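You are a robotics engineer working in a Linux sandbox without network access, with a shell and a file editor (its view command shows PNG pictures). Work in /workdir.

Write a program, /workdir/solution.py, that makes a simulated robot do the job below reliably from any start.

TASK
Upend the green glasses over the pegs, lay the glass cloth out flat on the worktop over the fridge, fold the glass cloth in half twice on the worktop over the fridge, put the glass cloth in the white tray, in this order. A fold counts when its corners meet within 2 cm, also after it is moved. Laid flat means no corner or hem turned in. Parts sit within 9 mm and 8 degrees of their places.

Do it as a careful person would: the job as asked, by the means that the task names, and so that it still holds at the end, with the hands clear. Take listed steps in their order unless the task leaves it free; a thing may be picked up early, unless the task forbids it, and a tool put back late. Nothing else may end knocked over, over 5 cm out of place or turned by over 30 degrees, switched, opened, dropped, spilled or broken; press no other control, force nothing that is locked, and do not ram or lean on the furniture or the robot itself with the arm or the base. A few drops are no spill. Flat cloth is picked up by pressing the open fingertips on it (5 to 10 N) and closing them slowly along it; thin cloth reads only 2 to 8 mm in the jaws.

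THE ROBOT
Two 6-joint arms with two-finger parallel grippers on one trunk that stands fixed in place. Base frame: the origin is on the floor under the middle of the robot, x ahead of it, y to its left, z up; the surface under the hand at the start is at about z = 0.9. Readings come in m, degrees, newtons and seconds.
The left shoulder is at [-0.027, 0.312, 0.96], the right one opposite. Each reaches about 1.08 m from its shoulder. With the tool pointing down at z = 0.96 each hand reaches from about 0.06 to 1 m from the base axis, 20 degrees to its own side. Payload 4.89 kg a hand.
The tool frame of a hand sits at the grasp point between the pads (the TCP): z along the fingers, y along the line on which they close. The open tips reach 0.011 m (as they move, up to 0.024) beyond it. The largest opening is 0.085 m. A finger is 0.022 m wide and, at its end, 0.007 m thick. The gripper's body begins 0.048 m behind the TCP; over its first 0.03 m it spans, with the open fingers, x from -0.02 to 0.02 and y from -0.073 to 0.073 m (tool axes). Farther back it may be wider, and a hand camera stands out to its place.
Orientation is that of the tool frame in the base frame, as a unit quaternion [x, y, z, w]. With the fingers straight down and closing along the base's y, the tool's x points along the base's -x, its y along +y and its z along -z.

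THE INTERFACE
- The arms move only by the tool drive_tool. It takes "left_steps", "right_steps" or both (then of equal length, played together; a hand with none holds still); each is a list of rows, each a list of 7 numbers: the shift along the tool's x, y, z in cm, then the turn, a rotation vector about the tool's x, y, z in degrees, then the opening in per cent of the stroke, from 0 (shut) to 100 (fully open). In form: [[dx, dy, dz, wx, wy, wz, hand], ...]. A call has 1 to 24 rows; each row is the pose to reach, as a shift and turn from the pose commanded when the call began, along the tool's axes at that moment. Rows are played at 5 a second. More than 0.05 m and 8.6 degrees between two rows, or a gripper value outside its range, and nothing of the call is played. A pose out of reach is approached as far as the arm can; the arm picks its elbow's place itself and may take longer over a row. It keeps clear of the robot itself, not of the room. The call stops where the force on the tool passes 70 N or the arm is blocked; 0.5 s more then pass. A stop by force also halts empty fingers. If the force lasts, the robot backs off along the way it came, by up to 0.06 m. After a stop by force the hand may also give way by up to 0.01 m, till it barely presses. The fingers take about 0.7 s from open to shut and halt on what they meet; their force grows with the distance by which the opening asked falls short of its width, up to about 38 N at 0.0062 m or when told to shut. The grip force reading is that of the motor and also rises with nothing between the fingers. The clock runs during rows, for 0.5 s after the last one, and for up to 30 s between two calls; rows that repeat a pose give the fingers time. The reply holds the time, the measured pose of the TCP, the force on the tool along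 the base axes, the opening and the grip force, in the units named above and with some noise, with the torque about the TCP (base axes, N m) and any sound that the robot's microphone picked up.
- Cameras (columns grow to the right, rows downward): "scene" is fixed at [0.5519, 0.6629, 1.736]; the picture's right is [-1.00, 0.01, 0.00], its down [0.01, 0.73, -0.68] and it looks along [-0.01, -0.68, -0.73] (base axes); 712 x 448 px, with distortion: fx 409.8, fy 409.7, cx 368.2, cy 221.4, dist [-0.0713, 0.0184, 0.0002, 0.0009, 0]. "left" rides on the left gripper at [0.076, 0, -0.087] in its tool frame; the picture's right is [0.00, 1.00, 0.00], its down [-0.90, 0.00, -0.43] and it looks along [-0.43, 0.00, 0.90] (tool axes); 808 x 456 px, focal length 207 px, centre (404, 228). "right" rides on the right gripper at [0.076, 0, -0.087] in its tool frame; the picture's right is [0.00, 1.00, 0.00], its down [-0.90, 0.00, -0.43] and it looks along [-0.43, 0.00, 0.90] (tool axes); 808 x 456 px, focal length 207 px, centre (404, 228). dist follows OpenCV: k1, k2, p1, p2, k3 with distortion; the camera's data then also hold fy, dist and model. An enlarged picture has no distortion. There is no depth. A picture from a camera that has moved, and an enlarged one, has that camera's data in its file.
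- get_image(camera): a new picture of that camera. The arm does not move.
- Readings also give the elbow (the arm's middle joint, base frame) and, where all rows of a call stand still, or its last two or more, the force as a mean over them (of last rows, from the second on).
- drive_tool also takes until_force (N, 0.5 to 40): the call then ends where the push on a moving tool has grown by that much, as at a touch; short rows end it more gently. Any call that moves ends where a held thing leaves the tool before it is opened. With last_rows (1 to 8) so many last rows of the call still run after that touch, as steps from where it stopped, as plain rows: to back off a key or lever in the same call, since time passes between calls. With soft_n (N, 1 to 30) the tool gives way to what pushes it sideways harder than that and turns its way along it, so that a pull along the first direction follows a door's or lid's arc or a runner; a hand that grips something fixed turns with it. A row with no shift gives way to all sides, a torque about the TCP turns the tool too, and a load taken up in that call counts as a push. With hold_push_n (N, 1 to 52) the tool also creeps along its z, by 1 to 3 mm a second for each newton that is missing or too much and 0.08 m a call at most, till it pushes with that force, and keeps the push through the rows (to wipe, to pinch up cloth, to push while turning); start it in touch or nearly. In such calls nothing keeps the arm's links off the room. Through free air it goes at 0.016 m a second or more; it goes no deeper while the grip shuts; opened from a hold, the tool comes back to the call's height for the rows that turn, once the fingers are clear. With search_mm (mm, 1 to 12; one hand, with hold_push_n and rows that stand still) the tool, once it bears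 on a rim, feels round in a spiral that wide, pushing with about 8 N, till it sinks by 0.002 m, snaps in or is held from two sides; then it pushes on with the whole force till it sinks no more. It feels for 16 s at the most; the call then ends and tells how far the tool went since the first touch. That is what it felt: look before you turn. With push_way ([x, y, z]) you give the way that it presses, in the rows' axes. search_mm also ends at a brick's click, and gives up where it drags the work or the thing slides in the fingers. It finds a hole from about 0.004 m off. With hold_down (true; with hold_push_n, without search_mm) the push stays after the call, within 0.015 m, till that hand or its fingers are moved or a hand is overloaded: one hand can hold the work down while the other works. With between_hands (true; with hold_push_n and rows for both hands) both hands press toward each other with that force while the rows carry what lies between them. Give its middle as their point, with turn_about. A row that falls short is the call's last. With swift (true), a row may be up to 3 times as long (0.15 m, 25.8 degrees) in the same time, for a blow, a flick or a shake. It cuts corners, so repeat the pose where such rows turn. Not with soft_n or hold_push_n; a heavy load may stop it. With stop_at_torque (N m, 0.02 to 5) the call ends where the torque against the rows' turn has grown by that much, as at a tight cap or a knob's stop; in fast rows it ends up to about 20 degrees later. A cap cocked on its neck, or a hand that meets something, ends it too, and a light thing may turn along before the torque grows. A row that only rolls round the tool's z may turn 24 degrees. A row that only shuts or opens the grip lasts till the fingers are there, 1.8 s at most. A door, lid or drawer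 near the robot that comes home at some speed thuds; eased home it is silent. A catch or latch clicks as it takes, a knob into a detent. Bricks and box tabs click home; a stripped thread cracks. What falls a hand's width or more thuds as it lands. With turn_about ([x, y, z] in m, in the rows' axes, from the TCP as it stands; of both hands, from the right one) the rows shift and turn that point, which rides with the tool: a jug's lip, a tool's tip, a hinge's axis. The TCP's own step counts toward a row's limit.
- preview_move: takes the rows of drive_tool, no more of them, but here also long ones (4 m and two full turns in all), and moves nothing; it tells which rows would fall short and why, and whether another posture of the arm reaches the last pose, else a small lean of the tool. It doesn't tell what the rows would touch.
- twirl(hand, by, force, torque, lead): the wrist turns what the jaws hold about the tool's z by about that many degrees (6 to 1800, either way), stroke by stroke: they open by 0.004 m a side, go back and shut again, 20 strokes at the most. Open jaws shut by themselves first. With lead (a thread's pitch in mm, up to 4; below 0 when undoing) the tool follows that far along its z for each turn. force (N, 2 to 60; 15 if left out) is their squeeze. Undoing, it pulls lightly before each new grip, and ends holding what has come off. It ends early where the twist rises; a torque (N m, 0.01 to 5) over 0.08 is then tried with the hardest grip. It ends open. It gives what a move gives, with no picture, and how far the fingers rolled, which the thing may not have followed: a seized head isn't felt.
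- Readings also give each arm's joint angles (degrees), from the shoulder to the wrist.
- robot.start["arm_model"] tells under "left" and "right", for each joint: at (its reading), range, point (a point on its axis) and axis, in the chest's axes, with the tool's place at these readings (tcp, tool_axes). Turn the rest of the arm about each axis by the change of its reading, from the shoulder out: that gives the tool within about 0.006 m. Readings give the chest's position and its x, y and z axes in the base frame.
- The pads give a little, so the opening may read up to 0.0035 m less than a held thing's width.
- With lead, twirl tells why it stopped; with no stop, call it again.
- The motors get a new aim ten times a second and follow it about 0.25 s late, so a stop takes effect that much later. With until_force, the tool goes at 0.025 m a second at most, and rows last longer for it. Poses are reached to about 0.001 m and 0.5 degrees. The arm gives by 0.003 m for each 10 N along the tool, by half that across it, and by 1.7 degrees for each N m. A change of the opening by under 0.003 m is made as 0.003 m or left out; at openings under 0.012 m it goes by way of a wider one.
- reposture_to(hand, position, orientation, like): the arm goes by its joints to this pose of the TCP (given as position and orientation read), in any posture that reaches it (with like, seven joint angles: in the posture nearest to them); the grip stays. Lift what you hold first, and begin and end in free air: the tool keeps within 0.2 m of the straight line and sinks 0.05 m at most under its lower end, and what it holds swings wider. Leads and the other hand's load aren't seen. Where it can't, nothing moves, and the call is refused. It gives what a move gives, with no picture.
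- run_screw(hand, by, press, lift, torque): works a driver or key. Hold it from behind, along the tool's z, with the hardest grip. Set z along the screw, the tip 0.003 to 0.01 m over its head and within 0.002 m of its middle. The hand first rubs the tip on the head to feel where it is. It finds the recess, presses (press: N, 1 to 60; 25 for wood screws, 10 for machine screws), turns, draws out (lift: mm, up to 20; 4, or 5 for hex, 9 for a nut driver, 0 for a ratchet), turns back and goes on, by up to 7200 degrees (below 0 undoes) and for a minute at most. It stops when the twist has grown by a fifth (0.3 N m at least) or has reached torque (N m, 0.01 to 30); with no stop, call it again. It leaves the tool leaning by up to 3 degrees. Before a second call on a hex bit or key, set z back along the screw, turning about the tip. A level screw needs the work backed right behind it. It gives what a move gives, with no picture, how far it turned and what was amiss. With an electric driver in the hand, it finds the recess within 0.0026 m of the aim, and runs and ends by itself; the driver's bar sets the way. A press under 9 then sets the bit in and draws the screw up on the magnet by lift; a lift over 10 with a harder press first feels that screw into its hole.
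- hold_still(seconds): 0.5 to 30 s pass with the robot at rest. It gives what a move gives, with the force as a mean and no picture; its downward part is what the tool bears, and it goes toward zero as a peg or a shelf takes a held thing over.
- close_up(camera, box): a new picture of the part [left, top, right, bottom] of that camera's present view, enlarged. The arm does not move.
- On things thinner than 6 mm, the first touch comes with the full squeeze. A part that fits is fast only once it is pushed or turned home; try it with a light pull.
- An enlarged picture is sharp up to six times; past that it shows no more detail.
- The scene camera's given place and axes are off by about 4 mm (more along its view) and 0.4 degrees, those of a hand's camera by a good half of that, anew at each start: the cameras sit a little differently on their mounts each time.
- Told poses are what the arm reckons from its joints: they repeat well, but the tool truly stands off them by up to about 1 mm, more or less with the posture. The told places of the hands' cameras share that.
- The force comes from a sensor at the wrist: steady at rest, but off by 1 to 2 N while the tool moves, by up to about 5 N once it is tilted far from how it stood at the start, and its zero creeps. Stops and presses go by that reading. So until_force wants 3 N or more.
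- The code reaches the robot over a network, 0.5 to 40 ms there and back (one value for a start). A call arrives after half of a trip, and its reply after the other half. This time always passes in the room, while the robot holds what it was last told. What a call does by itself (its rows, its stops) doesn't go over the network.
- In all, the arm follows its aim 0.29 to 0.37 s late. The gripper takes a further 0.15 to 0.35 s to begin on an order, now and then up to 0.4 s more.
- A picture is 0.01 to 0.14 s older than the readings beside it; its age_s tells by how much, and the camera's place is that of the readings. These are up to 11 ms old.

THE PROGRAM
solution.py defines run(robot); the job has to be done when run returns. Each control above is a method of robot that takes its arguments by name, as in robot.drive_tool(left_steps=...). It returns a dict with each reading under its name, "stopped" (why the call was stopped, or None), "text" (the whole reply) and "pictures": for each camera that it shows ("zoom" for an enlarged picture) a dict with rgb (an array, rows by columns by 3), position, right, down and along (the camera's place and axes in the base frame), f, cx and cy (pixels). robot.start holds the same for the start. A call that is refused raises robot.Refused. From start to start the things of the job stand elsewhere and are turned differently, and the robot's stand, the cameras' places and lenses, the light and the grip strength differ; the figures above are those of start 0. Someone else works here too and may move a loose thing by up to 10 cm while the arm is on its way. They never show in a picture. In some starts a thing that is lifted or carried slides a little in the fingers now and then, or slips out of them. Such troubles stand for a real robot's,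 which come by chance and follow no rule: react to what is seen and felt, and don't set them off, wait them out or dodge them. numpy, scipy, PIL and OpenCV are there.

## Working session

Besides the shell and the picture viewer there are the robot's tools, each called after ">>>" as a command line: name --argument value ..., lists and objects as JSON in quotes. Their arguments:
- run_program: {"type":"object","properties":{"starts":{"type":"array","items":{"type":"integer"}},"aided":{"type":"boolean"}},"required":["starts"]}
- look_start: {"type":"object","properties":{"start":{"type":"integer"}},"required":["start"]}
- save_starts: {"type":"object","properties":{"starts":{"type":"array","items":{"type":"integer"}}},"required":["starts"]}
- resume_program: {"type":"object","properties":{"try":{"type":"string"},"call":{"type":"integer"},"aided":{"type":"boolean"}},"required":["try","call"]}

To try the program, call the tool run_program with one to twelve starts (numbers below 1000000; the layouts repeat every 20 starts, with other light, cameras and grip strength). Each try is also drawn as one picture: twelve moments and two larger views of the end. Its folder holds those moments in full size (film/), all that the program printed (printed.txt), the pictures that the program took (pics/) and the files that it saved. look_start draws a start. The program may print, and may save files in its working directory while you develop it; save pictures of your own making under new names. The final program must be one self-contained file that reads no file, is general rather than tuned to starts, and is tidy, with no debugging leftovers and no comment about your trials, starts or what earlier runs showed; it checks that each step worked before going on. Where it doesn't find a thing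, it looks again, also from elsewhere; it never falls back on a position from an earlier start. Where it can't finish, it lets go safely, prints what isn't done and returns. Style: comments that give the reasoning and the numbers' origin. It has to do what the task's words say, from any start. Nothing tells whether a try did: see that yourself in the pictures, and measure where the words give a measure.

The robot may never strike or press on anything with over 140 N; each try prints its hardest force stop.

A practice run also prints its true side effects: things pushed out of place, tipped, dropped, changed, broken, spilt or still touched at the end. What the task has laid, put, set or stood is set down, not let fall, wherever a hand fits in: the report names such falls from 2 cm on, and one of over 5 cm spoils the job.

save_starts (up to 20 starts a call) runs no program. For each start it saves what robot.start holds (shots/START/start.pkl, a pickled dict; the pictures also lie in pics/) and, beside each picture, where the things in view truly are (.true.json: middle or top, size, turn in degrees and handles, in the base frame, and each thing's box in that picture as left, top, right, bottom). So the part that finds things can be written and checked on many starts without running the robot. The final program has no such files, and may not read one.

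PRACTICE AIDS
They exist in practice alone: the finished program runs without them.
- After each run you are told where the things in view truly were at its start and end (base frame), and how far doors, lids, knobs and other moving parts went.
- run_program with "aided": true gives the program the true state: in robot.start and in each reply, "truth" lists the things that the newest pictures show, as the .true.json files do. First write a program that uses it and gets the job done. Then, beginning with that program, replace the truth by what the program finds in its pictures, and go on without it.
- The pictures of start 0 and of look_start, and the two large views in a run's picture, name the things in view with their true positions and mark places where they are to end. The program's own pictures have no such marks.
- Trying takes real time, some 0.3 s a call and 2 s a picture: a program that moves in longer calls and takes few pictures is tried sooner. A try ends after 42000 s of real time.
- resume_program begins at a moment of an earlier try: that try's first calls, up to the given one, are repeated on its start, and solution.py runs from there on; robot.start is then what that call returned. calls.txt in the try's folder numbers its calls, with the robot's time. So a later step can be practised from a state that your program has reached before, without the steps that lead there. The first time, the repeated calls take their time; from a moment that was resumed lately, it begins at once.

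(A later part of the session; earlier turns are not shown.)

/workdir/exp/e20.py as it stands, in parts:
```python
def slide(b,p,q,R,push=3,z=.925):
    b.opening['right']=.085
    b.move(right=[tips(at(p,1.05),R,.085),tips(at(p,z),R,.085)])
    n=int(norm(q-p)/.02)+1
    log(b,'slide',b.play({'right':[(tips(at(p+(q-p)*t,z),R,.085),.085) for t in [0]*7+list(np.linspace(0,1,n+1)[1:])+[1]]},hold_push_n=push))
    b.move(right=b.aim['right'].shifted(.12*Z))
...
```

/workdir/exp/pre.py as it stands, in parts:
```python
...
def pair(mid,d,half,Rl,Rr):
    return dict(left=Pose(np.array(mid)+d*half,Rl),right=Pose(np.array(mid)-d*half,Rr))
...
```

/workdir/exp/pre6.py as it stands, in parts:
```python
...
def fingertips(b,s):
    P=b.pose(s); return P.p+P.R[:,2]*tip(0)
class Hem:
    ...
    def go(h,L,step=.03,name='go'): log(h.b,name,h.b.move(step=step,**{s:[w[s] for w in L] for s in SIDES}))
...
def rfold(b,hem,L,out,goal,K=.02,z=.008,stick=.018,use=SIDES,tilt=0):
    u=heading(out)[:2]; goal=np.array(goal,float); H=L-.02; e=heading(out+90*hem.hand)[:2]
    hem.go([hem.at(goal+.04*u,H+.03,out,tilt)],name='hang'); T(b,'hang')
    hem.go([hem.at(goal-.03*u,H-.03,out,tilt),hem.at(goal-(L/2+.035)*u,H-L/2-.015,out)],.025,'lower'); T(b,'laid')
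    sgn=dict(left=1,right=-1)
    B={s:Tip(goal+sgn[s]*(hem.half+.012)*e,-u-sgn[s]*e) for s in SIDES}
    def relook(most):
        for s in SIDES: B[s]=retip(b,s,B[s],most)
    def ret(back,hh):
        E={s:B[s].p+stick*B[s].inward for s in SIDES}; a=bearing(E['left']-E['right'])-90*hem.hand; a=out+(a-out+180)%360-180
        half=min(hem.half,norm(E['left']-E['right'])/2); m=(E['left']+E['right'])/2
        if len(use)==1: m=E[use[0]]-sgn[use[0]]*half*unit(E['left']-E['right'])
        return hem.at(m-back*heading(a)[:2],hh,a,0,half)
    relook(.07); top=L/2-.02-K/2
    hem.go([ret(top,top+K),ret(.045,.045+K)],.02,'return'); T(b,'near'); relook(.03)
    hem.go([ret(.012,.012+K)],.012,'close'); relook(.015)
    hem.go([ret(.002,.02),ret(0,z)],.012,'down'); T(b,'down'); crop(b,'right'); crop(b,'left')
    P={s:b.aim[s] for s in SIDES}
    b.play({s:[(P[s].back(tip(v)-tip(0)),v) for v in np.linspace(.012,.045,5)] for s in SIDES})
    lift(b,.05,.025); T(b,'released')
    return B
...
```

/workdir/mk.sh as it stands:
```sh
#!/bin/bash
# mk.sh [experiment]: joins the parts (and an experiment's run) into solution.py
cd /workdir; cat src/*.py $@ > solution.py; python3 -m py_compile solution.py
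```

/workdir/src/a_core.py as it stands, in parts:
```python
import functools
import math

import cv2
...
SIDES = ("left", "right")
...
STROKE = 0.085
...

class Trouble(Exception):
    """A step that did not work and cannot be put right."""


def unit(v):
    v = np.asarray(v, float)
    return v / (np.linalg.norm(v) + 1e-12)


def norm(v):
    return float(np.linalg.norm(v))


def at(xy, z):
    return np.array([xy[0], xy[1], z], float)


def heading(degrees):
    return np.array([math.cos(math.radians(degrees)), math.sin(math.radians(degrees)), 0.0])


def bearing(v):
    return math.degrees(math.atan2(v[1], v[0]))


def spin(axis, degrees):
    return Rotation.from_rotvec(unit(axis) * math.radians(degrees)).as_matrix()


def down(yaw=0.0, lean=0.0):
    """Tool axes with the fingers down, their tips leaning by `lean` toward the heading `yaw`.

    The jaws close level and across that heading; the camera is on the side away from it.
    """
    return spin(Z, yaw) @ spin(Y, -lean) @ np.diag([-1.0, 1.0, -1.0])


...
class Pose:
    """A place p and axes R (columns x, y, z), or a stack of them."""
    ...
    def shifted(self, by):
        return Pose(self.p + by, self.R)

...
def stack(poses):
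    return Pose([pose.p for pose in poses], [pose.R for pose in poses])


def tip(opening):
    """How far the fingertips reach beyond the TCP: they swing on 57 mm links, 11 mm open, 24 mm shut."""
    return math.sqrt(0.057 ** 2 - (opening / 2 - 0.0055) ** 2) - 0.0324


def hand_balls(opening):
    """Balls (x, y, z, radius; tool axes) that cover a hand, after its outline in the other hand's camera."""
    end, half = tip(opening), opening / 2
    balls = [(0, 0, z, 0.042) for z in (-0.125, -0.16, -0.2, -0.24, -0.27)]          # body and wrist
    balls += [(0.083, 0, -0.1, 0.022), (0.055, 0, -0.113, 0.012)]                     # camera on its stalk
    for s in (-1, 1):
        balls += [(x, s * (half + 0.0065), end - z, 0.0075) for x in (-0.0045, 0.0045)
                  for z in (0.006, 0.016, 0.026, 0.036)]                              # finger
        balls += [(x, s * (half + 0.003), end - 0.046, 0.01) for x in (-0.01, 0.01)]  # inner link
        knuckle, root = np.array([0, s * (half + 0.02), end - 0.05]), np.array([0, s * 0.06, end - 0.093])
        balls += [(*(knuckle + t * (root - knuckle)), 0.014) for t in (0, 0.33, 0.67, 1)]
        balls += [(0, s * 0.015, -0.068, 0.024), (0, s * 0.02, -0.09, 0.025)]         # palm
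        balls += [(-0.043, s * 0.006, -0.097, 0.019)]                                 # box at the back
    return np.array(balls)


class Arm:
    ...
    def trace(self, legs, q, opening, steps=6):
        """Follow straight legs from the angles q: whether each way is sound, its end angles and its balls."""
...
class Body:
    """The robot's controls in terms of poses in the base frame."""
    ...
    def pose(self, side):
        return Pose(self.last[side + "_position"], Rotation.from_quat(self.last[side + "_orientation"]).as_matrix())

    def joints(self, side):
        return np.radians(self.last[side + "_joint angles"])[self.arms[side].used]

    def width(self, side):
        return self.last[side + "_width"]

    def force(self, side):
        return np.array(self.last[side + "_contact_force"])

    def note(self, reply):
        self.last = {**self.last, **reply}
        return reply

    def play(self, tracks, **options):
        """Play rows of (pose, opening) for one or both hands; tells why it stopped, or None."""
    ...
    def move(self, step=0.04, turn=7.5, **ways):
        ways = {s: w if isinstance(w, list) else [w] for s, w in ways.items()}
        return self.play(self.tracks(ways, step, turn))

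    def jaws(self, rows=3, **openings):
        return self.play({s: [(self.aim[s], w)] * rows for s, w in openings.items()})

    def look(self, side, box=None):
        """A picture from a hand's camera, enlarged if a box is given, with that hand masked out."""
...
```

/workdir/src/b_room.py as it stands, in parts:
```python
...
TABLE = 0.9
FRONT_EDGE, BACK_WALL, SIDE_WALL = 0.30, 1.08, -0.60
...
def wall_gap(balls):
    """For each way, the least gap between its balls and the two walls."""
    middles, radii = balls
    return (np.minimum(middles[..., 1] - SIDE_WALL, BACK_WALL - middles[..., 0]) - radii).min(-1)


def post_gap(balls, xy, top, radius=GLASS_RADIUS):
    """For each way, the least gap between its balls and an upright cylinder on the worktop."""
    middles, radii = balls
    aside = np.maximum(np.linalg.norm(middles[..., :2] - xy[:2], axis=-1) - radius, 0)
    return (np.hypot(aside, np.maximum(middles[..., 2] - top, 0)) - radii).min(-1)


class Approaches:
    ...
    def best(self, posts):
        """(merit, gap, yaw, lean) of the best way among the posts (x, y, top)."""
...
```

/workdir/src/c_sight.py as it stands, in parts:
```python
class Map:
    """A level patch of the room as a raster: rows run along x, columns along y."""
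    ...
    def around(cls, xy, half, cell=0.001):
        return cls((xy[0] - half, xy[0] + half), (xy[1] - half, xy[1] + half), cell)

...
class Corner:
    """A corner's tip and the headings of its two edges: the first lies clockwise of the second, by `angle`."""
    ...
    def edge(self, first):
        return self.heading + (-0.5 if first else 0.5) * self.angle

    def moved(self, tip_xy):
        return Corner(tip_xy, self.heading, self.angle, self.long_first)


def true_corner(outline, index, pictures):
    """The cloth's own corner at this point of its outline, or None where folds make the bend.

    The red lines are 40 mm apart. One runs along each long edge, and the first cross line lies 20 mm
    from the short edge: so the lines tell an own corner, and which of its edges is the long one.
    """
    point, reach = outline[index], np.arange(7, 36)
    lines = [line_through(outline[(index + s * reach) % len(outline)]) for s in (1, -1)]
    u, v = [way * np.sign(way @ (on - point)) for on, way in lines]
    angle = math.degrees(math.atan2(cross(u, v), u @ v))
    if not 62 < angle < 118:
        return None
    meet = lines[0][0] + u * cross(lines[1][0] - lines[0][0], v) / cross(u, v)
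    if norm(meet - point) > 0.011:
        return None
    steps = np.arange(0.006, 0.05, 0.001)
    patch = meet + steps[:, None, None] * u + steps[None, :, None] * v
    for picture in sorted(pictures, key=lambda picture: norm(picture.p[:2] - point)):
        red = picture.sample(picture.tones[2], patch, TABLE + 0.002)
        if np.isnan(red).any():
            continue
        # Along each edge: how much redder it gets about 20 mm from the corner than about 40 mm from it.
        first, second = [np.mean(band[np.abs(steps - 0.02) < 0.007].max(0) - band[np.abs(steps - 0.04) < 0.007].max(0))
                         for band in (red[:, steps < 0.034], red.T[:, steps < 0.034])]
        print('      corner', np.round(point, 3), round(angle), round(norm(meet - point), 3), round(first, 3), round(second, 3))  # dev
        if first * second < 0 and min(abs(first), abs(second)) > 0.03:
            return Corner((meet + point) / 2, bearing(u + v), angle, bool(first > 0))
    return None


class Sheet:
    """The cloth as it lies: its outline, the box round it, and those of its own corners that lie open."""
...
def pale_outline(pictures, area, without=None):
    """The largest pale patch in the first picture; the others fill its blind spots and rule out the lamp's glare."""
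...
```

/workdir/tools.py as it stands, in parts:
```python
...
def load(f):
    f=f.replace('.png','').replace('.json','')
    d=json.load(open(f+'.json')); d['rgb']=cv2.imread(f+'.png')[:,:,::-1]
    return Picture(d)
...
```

```bash
cd /workdir && python3 - <<'EOF'
s=open('src/c_sight.py').read()
s=s.replace("        print('      corner', np.round(point, 3), round(angle), round(norm(meet - point), 3), round(first, 3), round(second, 3))  # dev\n","")
s=s.replace("min(abs(first), abs(second)) > 0.03","min(abs(first), abs(second)) > 0.045")
open('src/c_sight.py','w').write(s)
s=open('src/a_core.py').read()
s=s.replace("import functools\nimport math","import functools\nimport itertools\nimport math")
s=s.replace('''class Trouble(Exception):
    """A step that did not work and cannot be put right."""
''','''class Trouble(Exception):
    """A step that did not work."""
''')
s=s.replace('''def spin(axis''','''def wrapped(degrees):
    return (degrees + 180) % 360 - 180


def spin(axis''')
s=s.replace('''def hand_balls(opening):''','''def fingertips_at(place, R, opening=0.0):
    """The pose of the TCP that puts the middle between the fingertips there."""
    return Pose(place - tip(opening) * R[:, 2], R)


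def hand_balls(opening):''')
s=s.replace('''    def joints(self, side):''','''    def fingertips(self, side):
        return self.pose(side).back(-tip(min(STROKE, self.width(side)))).p

    def joints(self, side):''')
s=s.replace('''    def jaws(self, rows=3''','''    def go(self, step=0.04, turn=7.5, **ways):
        """A move that has to run to its end."""
        stopped = self.move(step, turn, **ways)
        if stopped:
            raise Trouble(stopped)

    def room(self, ways, opening, posts):
        """The least gap between the arms, and from them to the walls and posts, on these ways; -1 if out of reach."""
        count, swept = max(map(len, ways.values())), []
        for side in SIDES:
            way = ways.get(side, [self.aim[side]])
            legs = [stack([way[min(i, len(way) - 1)]]) for i in range(count)]
            sound, _, (middles, radii) = self.arms[side].trace(legs, self.joints(side), opening, steps=4)
            if not sound[0]:
                return -1.0
            swept.append((middles.reshape(4 * count, -1, 3), radii.reshape(4 * count, -1)))
        (left, left_radii), (right, right_radii) = swept
        between = np.linalg.norm(left[:, :, None] - right[:, None], axis=-1) - left_radii[..., None] - right_radii[:, None]
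        return min([between.min()] + [wall_gap(balls).min() for balls in swept]
                   + [post_gap(balls, np.array(post), post[2]).min() for balls in swept for post in posts])

    def jaws(self, rows=3''')
open('src/a_core.py','w').write(s)
EOF
cat > src/e_cloth.py <<'EOF'


# The cloth, measured flat; and where it is worked on: on the worktop over the fridge (x 0.32 to 0.82,
# y -0.24 to 0.36), as far from the peg board's side as the reach of both hands allows.
CLOTH_LENGTH, CLOTH_WIDTH = 0.44, 0.32
SPREAD_Y, FOLD_X, FOLD_Y = 0.07, 0.36, -0.04
WORKTOP = Map((FRONT_EDGE + 0.005, 0.82), (-0.58, 0.39))
LOOKOUTS = {"left": Pose([0.55, 0.21, 1.24], down()), "right": Pose([0.54, -0.14, 1.23], down())}

# Jaws that close across a corner's diagonal fold it into a little fin and take all its layers. The tip
# stays at the fingers' edge, where it can be placed; closed along the diagonal, they would roll it in.
FIN_DEPTH, FIN_OPENING, FIN_PUSH = 0.024, 0.064, 7
# Once let go and smoothed, the tip lies this far from where the fingers stood.
FIN_REACH = 0.018
# Empty jaws read 0, one thickness of cloth 1.5 mm or more.
HOLDS_CLOTH = 0.0008


class Hem:
    """Two hands that hold the ends of an edge and move as one.

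    `line` is the heading from the right hand to the left one, `twists` are the hands' yaws against it.
    """

    def __init__(self, grips, twists, leans=None):
        across = grips["left"] - grips["right"]
        self.middle, self.half = (grips["left"] + grips["right"]) / 2, norm(across) / 2
        self.line = 90 + wrapped(bearing(across) - 90)
        self.twists, self.leans = twists, leans or dict.fromkeys(SIDES, 0.0)

    def poses(self, middle, height, line=90.0, tilt=0.0, half=None):
        """Both hands, with their fingertips this high over the worktop; `tilt` leans them forward for reach."""
        return {side: fingertips_at(at(middle, TABLE + height) + sign * (half or self.half) * heading(line),
                                    spin(Y, -tilt) @ down(line + self.twists[side], self.leans[side]))
                for side, sign in zip(SIDES, (1, -1))}


def by_side(stations):
    return {side: [station[side] for station in stations] for side in SIDES}


class ClothWork:
    """Spreads the cloth, folds it twice and lays it in the tray."""

    def __init__(self, body, tray, posts):
        self.body, self.tray, self.posts = body, tray, posts

    # Looking

    def survey(self):
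        """Look at the worktop with both hands' cameras."""
        body = self.body
        body.opening.update(left=0.0, right=0.0)
        for side in sorted(SIDES, key=lambda side: body.aim[side].p[0]):
            raised = Pose(at(body.aim[side].p, max(1.15, body.aim[side].p[2])), body.aim[side].R)
            body.go(**{side: raised})
        body.go(**LOOKOUTS)
        pictures = [body.look(side, [174, 10, 634, 270]) for side in SIDES]
        outline = pale_outline(pictures, WORKTOP, self.tray.covers(WORKTOP.xy, 0.035))
        if outline is None:
            raise Trouble("the cloth is not in sight")
        sheet = Sheet(outline, pictures)
        dev_sheet(body, sheet)  # dev
        return sheet

    def sharpened(self, corner, pictures, reach):
        """The corner with its tip as near pictures show it, or None if it is not within reach of its old place."""
        area = Map.around(corner.p + 0.02 * corner.inward, reach + 0.05)
        outline = pale_outline(pictures, area, self.tray.covers(area.xy, 0.012))
        if outline is None:
            return None
        seen = outline[np.argmin(outline @ corner.inward)]
        print("   tip", mm(corner.p), mm(seen))  # dev
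        return corner.moved(seen) if norm(seen - corner.p) < reach else None

    # Gripping

    @staticmethod
    def approach(corner, yaw, depth=FIN_DEPTH):
        """Two places to look at a corner from, and the place where the fingers come down on it."""
        return [fingertips_at(at(corner.p + inside * corner.inward, TABLE + height), down(yaw), FIN_OPENING)
                for inside, height in ((0.05, 0.14), (0.03, 0.085), (depth, 0.025), (depth, 0.006))]

    def pinch(self, corners, yaws, depth=FIN_DEPTH):
        """Look at the corners from close by, then press the open fingers down and close them slowly."""
        body, pictures = self.body, {side: [] for side in corners}
        body.opening.update(dict.fromkeys(corners, FIN_OPENING))
        for station in (0, 1):
            body.go(**{side: self.approach(corner, yaws[side])[station] for side, corner in corners.items()})
            for side in corners:
                pictures[side].insert(0, body.look(side))
        corners = {side: self.sharpened(corner, pictures[side], 0.025) for side, corner in corners.items()}
        if None in corners.values():
            raise Trouble("a corner of the cloth is not where it was")
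        body.go(**{side: self.approach(corner, yaws[side], depth)[2:] for side, corner in corners.items()})
        self.work_jaws(corners, [FIN_OPENING] * 4 + [*np.linspace(FIN_OPENING, 0.012, 10)[1:], 0, 0], FIN_PUSH)
        dev(body, "pinched", corners)  # dev
        self.check_hold(corners)

    def work_jaws(self, sides, openings, push=None):
        """Move the jaws while the fingertips stay at their height, or keep pressing with `push`."""
        body = self.body
        tracks = {side: [(body.aim[side].back(tip(opening) - tip(body.opening[side])), opening) for opening in openings]
                  for side in sides}
        stopped = body.play(tracks, **({"hold_push_n": push} if push else {}))
        if stopped:
            raise Trouble(stopped)

    def check_hold(self, sides=SIDES):
        if not all(HOLDS_CLOTH < self.body.width(side) < 0.025 for side in sides):
            raise Trouble("the cloth is not in the fingers")

    def carry(self, stations, step=0.03):
        self.body.go(step=step, **by_side(stations))
        self.check_hold()

    def stretch(self, hem, middle, height, longest):
        """Part the hands till the edge pulls; ease it by the 4 mm that each hand runs on after that."""
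        body = self.body
        body.play(body.tracks(by_side([hem.poses(middle, height, half=longest / 2)]), 0.003), until_force=3)
        self.check_hold()
        hem.half = norm(body.fingertips("left") - body.fingertips("right")) / 2 - 0.004
        print("   span", round(2 * hem.half, 3), body.force("left"), body.force("right"))  # dev

    def let_go(self, opening=0.045):
        self.work_jaws(SIDES, np.linspace(0.012, opening, 5))
        self.body.go(step=0.025, **{side: self.body.aim[side].shifted(0.05 * Z) for side in SIDES})

    def smooth(self, places, yaws, height):
        """Spread the fins again: press lightly and open across them, which pulls the cloth neither way."""
        body = self.body
        body.opening.update(dict.fromkeys(places, 0.012))
        body.go(**{side: [fingertips_at(at(place, TABLE + up), down(yaws[side]), 0.012) for up in (0.065, 0.055, height)]
                   for side, place in places.items()})
        self.work_jaws(places, [0.012] * 4 + [*np.linspace(0.012, 0.056, 7)], 4)
        body.go(**{side: body.aim[side].shifted(0.06 * Z) for side in places})

    # Laying out flat

    def slide(self, sheet):
        """Press on the heap and draw it to the worktop's middle: the corners that trail behind come open."""
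        body, goal = self.body, np.array([0.5, 0.04])
        way = unit(goal - sheet.middle)
        start = sheet.middle - 0.025 * way
        R = down(90 + wrapped(2 * (bearing(way) - 90)) / 2)
        body.opening["right"] = STROKE
        body.go(left=Pose([0.45, 0.42, 1.22], down()),
                right=[fingertips_at(at(start, TABLE + up), R, STROKE) for up in (0.17, 0.025)])
        shares = [0] * 7 + [*np.linspace(0, 1, int(norm(goal - start) / 0.02) + 2)[1:], 1]
        body.play({"right": [(body.aim["right"].shifted(share * at(goal - start, 0)), STROKE) for share in shares]}, hold_push_n=3)

    def plan_hold(self, pairs, hanging):
        """Of the ways to take a pair of corners and lift them to `hanging`, the best one that has room.

        pairs holds (merit, a, b), where a's first edge leads to b; `hanging(a, left_holds_a)` gives the
        place and height to lift to and a further merit, or None if that choice of hands will not do.
        """
        options = []
        for (merit, a, b), left_holds_a in itertools.product(pairs, (True, False)):
            goal = hanging(a, left_holds_a)
            for flips in itertools.product((0, 180), repeat=2) if goal else ():
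                # With its camera outside the corner a hand sees the tip best.
                options.append((merit + goal[2] - sum(flips) / 900, a, b, left_holds_a, flips, goal))
        for _, a, b, left_holds_a, flips, (middle, height, _) in sorted(options, key=lambda option: -option[0]):
            corners = dict(zip(SIDES, (a, b) if left_holds_a else (b, a)))
            yaws = {side: wrapped(corners[side].heading + flip) for side, flip in zip(SIDES, flips)}
            hem = Hem({side: corner.p + FIN_DEPTH * corner.inward for side, corner in corners.items()}, {})
            if abs(hem.line - 90) > 120 or hem.half < 0.09:
                continue
            for side, corner, back in zip(SIDES, corners.values(), (180, 0)):
                hem.twists[side] = yaws[side] - hem.line - wrapped(corner.edge(corner is a) + back - hem.line)
            rise = [hem.poses(hem.middle + share * (middle - hem.middle), up, hem.line + turn * (90 - hem.line))
                    for share, up, turn in ((0, 0.06, 0), (0.5, 0.45 * height, 0.1), (0.8, 0.72 * height, 0.55), (1, height, 1))]
            ways = {side: self.approach(corners[side], yaws[side])[::3] + by_side(rise)[side] for side in SIDES}
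            room = self.body.room(ways, FIN_OPENING, self.posts)
            print("   option", left_holds_a, flips, round(hem.line), round(room, 3))  # dev
            if room > 0.012:
                return corners, yaws, hem, rise, left_holds_a
        return None

    def spread(self, sheet):
        """Hang the cloth from two neighbouring corners and draw it down over the worktop. False if no two will do."""
        pairs = []
        for a, b in itertools.permutations(sheet.corners, 2):
            way = unit(b.p - a.p)
            facing = heading(a.edge(True))[:2] @ way - heading(b.edge(False))[:2] @ way
            # Neighbours are mirror images of each other, and a long edge leaves less to hang.
            pairs.append((facing + 2 * (a.long_first != b.long_first) + 0.5 * a.long_first, a, b))
        plan = self.plan_hold([pair for pair in pairs if pair[0] > 0.5],
                              lambda a, left_holds_a: (np.array([0.5, SPREAD_Y]), 0.36, -1.0 * (left_holds_a and not a.long_first)))
        if plan is None:
            return False
        corners, yaws, hem, rise, toward_robot = plan
        self.pinch(corners, yaws)
        self.carry(rise)
        self.stretch(hem, (0.5, SPREAD_Y), 0.36, 0.56)
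        dev(self.body, "hang")  # dev
        # The span tells which edge is held. The cloth is laid along a slope that is a little flatter
        # than 45 degrees, so that it slides 5 cm and its trailing hem is drawn out.
        if 2 * hem.half < 0.34:
            y, stations = 0.15, ((0.33, 0.47, 0), (0.42, 0.37, 0), (0.72, 0.06, 10), (0.775, 0.007, 0))
        elif toward_robot:
            y, stations = SPREAD_Y, ((0.73, 0.35, 18), (0.67, 0.27, 15), (0.42, 0.05, 0), (0.365, 0.007, 0))
        else:
            y, stations = SPREAD_Y, ((0.31, 0.35, 0), (0.37, 0.27, 0), (0.615, 0.05, 0), (0.665, 0.007, 0))
        self.carry([hem.poses((x, y), height, tilt=tilt) for x, height, tilt in stations])
        dev(self.body, "laid")  # dev
        places = {side: self.body.fingertips(side)[:2] for side in SIDES}
        self.let_go()
        self.smooth(places, {side: 90 + hem.twists[side] for side in SIDES}, 0.007)
        return True

    # Folding

    def fold(self, hem, length, out, goal, height, guides):
        """Fold the hanging cloth without turning the held corners over.

        Its lower half is laid away from `goal`, against the heading `out`; then the hands come back over
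        it and set their corners on those that lie there, as the hands' cameras show them.
        """
        body, line = self.body, 90 if abs(out) == 180 else 180
        forward, drop = heading(out)[:2], length - 0.02
        self.carry([hem.poses(goal + 0.04 * forward, drop + 0.03, line)])
        dev(body, "hang")  # dev
        self.carry([hem.poses(goal - 0.03 * forward, drop - 0.03, line),
                    hem.poses(goal - (length / 2 + 0.035) * forward, drop - length / 2 - 0.015, line)], 0.025)
        dev(body, "laid")  # dev
        lying = {side: Corner(goal + sign * (hem.half + 0.012) * heading(line)[:2], out + 180 + sign * 45)
                 for side, sign in zip(SIDES, (1, -1))}
        pictures = {side: [] for side in SIDES}

        def over(back, up):
            ends = {side: corner.p + FIN_REACH * corner.inward for side, corner in lying.items()}
            across = ends["left"] - ends["right"]
            half = min(hem.half, norm(across) / 2)
            middle = np.mean([ends[side] - sign * half * unit(across) for side, sign in zip(SIDES, (1, -1)) if side in guides], 0)
            return hem.poses(middle - back * forward, up, line + wrapped(bearing(across) - line), half=half)

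        # On the way back the upper half gets 2 cm of slack, which the crease's round takes up.
        for reach, stations in ((0.07, ((length / 2 - 0.03, length / 2 - 0.01), (0.045, 0.065))),
                                (0.035, ((0.012, 0.032),)), (0.02, ((0.002, 0.02), (0, height)))):
            for side in SIDES:
                pictures[side].insert(0, body.look(side))
                lying[side] = self.sharpened(lying[side], pictures[side][:1], reach) or lying[side]
            self.carry([over(*station) for station in stations], 0.02)
            dev(body, "back")  # dev
        dev(body, "down", SIDES)  # dev
        self.let_go()
        dev(body, "released")  # dev
        return {side: corner.p + 0.022 * corner.inward for side, corner in lying.items()}

    def fold_once(self, sheet):
        """Short edge on short edge, with the corners toward the robot."""
        ends = sheet.ends
        pairs = [(0.0, ends[i], ends[(i + 1) % 4]) for i in np.argsort(sheet.sides)[:2]]
        hanging = np.array([FOLD_X + 0.06, FOLD_Y])
        plan = self.plan_hold(pairs, lambda a, left_holds_a: (hanging, CLOTH_LENGTH, a.p[1]) if left_holds_a else None)
        if plan is None:
            raise Trouble("the cloth's corners are out of reach")
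        corners, yaws, hem, rise, _ = plan
        self.pinch(corners, yaws)
        self.carry(rise)
        self.stretch(hem, hanging, CLOTH_LENGTH, CLOTH_WIDTH + 0.02)
        places = self.fold(hem, CLOTH_LENGTH, 180, np.array([FOLD_X, FOLD_Y]), 0.008, SIDES)
        self.smooth(places, {side: 90 + hem.twists[side] for side in SIDES}, 0.01)

    def take_left_end(self, sheet, depth):
        """Take the folded cloth's left edge: its loose corners with the left hand, its crease with the right.

        The hands are only 0.19 m apart, so the left one grips first and then leans out of the way.
        """
        body, near, far = self.body, sheet.ends[0], sheet.ends[3]
        yaws = {"left": near.heading, "right": wrapped(far.heading + 180)}
        body.go(right=Pose([0.6, -0.25, 1.22], down(45)))
        self.pinch({"left": near}, yaws, depth)
        body.go(left=fingertips_at(body.fingertips("left") + 0.008 * Z, down(yaws["left"], 22)))
        self.pinch({"right": far}, yaws, depth)
        line = 180 + sheet.yaw
        return Hem({side: body.fingertips(side)[:2] for side in SIDES},
                   {side: yaws[side] - line for side in SIDES}, {"left": 22.0, "right": 0.0})

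    def fold_again(self, sheet):
        hem, goal = self.take_left_end(sheet, 0.026), np.array([FOLD_X + CLOTH_LENGTH / 4, -0.01])
        self.carry([hem.poses(hem.middle, 0.04, hem.line), hem.poses(goal, 0.2, 180), hem.poses(goal, CLOTH_WIDTH, 180)])
        places = self.fold(hem, CLOTH_WIDTH, 90, goal, 0.013, ["left"])
        self.body.go(right=[self.body.aim["right"].shifted(0.1 * Z), Pose([0.6, -0.25, 1.22], down(45))])
        self.smooth({"left": places["left"]}, {"left": -45}, 0.015)
EOF
cat > exp/dev.py <<'EOF'


import pickle
np.set_printoptions(precision=3, suppress=True, linewidth=200)
def mm(p): return '('+','.join(f'{v*1000:.0f}' for v in p)+')'
def things(r):
    T=r.get('truth',[]); return T['things'] if isinstance(T,dict) else T
def dev(b,n='',crops=()):
    for s in crops: b.look(s,[264,160,544,318])
    if 'truth' in b.last: b.note(b.robot.get_image(camera='scene'))
    t=[t for t in things(b.last) if t['name']=='glass cloth']
    print(f"{b.last['time']:.0f} {n}",*[f"{s[0].upper()}{mm(b.fingertips(s)-TABLE*Z)}w{b.width(s)*1000:.0f}" for s in SIDES],*(['T',t[0]['lies_open'],*[mm(np.array(c)-TABLE*Z) for c in t[0]['own_corners']]] if t else []))
def dev_sheet(b,S):
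    print('   S',round(S.area/.44/.32,3),mm(S.sides),*[f"{mm(c.p)}{c.heading:.0f}{'L' if c.long_first else 'S'}" for c in S.corners]); dev(b,'survey')
def resumed(robot):
    if 'arm_model' not in robot.start:
        s=pickle.load(open('/workdir/shots/0/start.pkl','rb'))
        robot.start={**s,**robot.hold_still(seconds=0.5)}
    b=Body(robot); b.note(robot.get_image(camera='scene')); return b
class FakeTray:
    middle=np.array([.454,-.483]); yaw=-1
    def covers(s,xy,m): return (np.abs(xy[...,0]-.454)<.1325+m)&(np.abs(xy[...,1]+.483)<.1+m)
POSTS0=[(.817,-.118,1.056),(.838,-.186,1.056),(.862,-.252,1.056)]
EOF
cat > exp/e21.py <<'EOF'
def run(robot):
    b=resumed(robot); W=ClothWork(b,FakeTray(),POSTS0)
    S=W.survey(); W.slide(S); S=W.survey()
    assert W.spread(S)
    S=W.survey()
    if S.area/.44/.32<.94 or len(S.corners)<4: return
    W.fold_once(S); S=W.survey()
EOF
cat > m.sh <<'EOF'
#!/bin/bash
cd /workdir; ./mk.sh exp/dev.py "$@"
EOF
./m.sh exp/e21.py
```

```text
(no output)
```

>>> resume_program --try "006_start0" --call 150 --aided true

```text
start 0: the program ran to its end; ended at 353 s after 45 calls; force stops 0; side effects: none; picture: runs/032_start0/film.png
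truly, at the start (base frame, m): peg board middle [0.861, -0.254, 0.947], turned -72.0 degrees; green juice glass middle [0.638, -0.128, 0.97], turned -93.0 degrees; green juice glass middle [0.671, -0.285, 0.97], turned -112.0 degrees; green juice glass middle [0.689, -0.37, 0.97], turned -83.0 degrees; green juice glass middle [0.68, -0.442, 0.97], turned -90.0 degrees; green juice glass middle [0.675, -0.522, 0.97], turned -99.0 degrees; glass cloth middle [0.473, -0.271, 0.916], its own corners [[0.364, -0.347, 0.901], [0.594, -0.361, 0.903], [0.588, -0.199, 0.901], [0.357, -0.215, 0.901]], 28% lying open; worktop over the fridge top [0.57, 0.06, 0.9], turned -90.0 degrees; cloth tray top [0.454, -0.483, 0.904], turned -1.0 degrees; white tray middle [0.454, -0.483, 0.915], turned -1.0 degrees
truly, at the end (base frame, m): peg board middle [0.86, -0.254, 0.947], turned -72.0 degrees; green juice glass middle [0.817, -0.118, 0.986], turned -147.0 degrees; green juice glass middle [0.838, -0.186, 0.986], turned -127.0 degrees; green juice glass middle [0.904, -0.384, 0.986], turned -27.0 degrees; green juice glass middle [0.883, -0.32, 0.986], turned 140.0 degrees; green juice glass middle [0.862, -0.252, 0.986], turned 161.0 degrees; glass cloth middle [0.44, 0.038, 0.905], its own corners [[0.481, -0.114, 0.901], [0.638, 0.173, 0.902], [0.361, 0.284, 0.901], [0.356, -0.123, 0.901]], 68% lying open; worktop over the fridge top [0.57, 0.06, 0.9], turned -90.0 degrees; cloth tray top [0.454, -0.483, 0.904], turned -1.0 degrees; small wine glass middle [0.62, 0.495, 0.976], turned -90.0 degrees; teaspoon middle [0.65, 0.415, 0.907], turned -4.0 degrees; kitchen scale tare button middle [0.864, 0.205, 0.919], slid to -0.0 (shut 0.0, open 0.002)
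truly, parts that move: kitchen scale tare button slides from 0 (shut) to 2 (open) mm: -0 at the start, -0 to -0 on the way, -0 at the end; top right counter drawer slides from 0 (shut) to 655 (open) mm: 0 at the start, 0 to 0 on the way, 0 at the end
   S 0.239 (129,224,149,225) (370,-348)53L (451,-191)-103L
284 survey L(550,210,316)w0 R(540,-140,306)w0 T 0.28 (364,-347,1) (594,-361,3) (588,-199,1) (357,-215,1)
   S 0.401 (239,177,223,180) (343,12)-9S (431,-134)87L (604,-94)131S (649,17)153L
301 survey L(550,210,315)w0 R(541,-140,306)w0 T 0.42 (436,-133,1) (607,-94,3) (650,19,7) (369,-3,1)
   option True (0, 0) 4 -1.0
   option False (0, 0) 184 -1.0
   option False (0, 0) 4 -1.0
   option True (0, 180) 4 -1.0
   option True (180, 0) 4 0.04
   tip (649,17) (651,19)
   tip (343,12) (354,13)
315 pinched L(630,29,2)w3 R(378,8,3)w4 T 0.38 (398,-127,1) (643,-66,3) (652,18,11) (377,8,1)
   span 0.368 [ 0.9 -1.2 -1.7] [ 0.2  2.2 -0.2]
327 hang L(499,259,356)w3 R(501,-117,357)w4 T 0.14 (493,-104,222) (524,161,96) (481,275,367) (501,-117,354)
334 laid L(366,254,7)w3 R(366,-116,8)w4 T 0.64 (485,-116,2) (638,173,2) (349,271,18) (365,-116,5)
   S 0.657 (407,181,375,299) (635,171)-152S (359,286)-52L
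353 survey L(549,209,315)w0 R(541,-138,305)w0 T 0.68 (481,-114,1) (638,173,2) (361,284,1) (356,-123,1)
```

```bash
cd /workdir && ls && wc -l src/*.py exp/dev.py && cat m.sh
```

```text
__pycache__
exp
m.sh
mk.sh
mont.py
pics
runs
shots
solution.py
src
start0
t_c.py
t_corner.py
t_free.py
t_hand.py
t_p2.py
t_pair.py
t_plan.py
t_tray.py
t_two.py
tools.py
v
  347 src/a_core.py
   76 src/b_room.py
  121 src/c_sight.py
  287 src/e_cloth.py
   23 exp/dev.py
  854 total
#!/bin/bash
cd /workdir; ./mk.sh exp/dev.py "$@"
```

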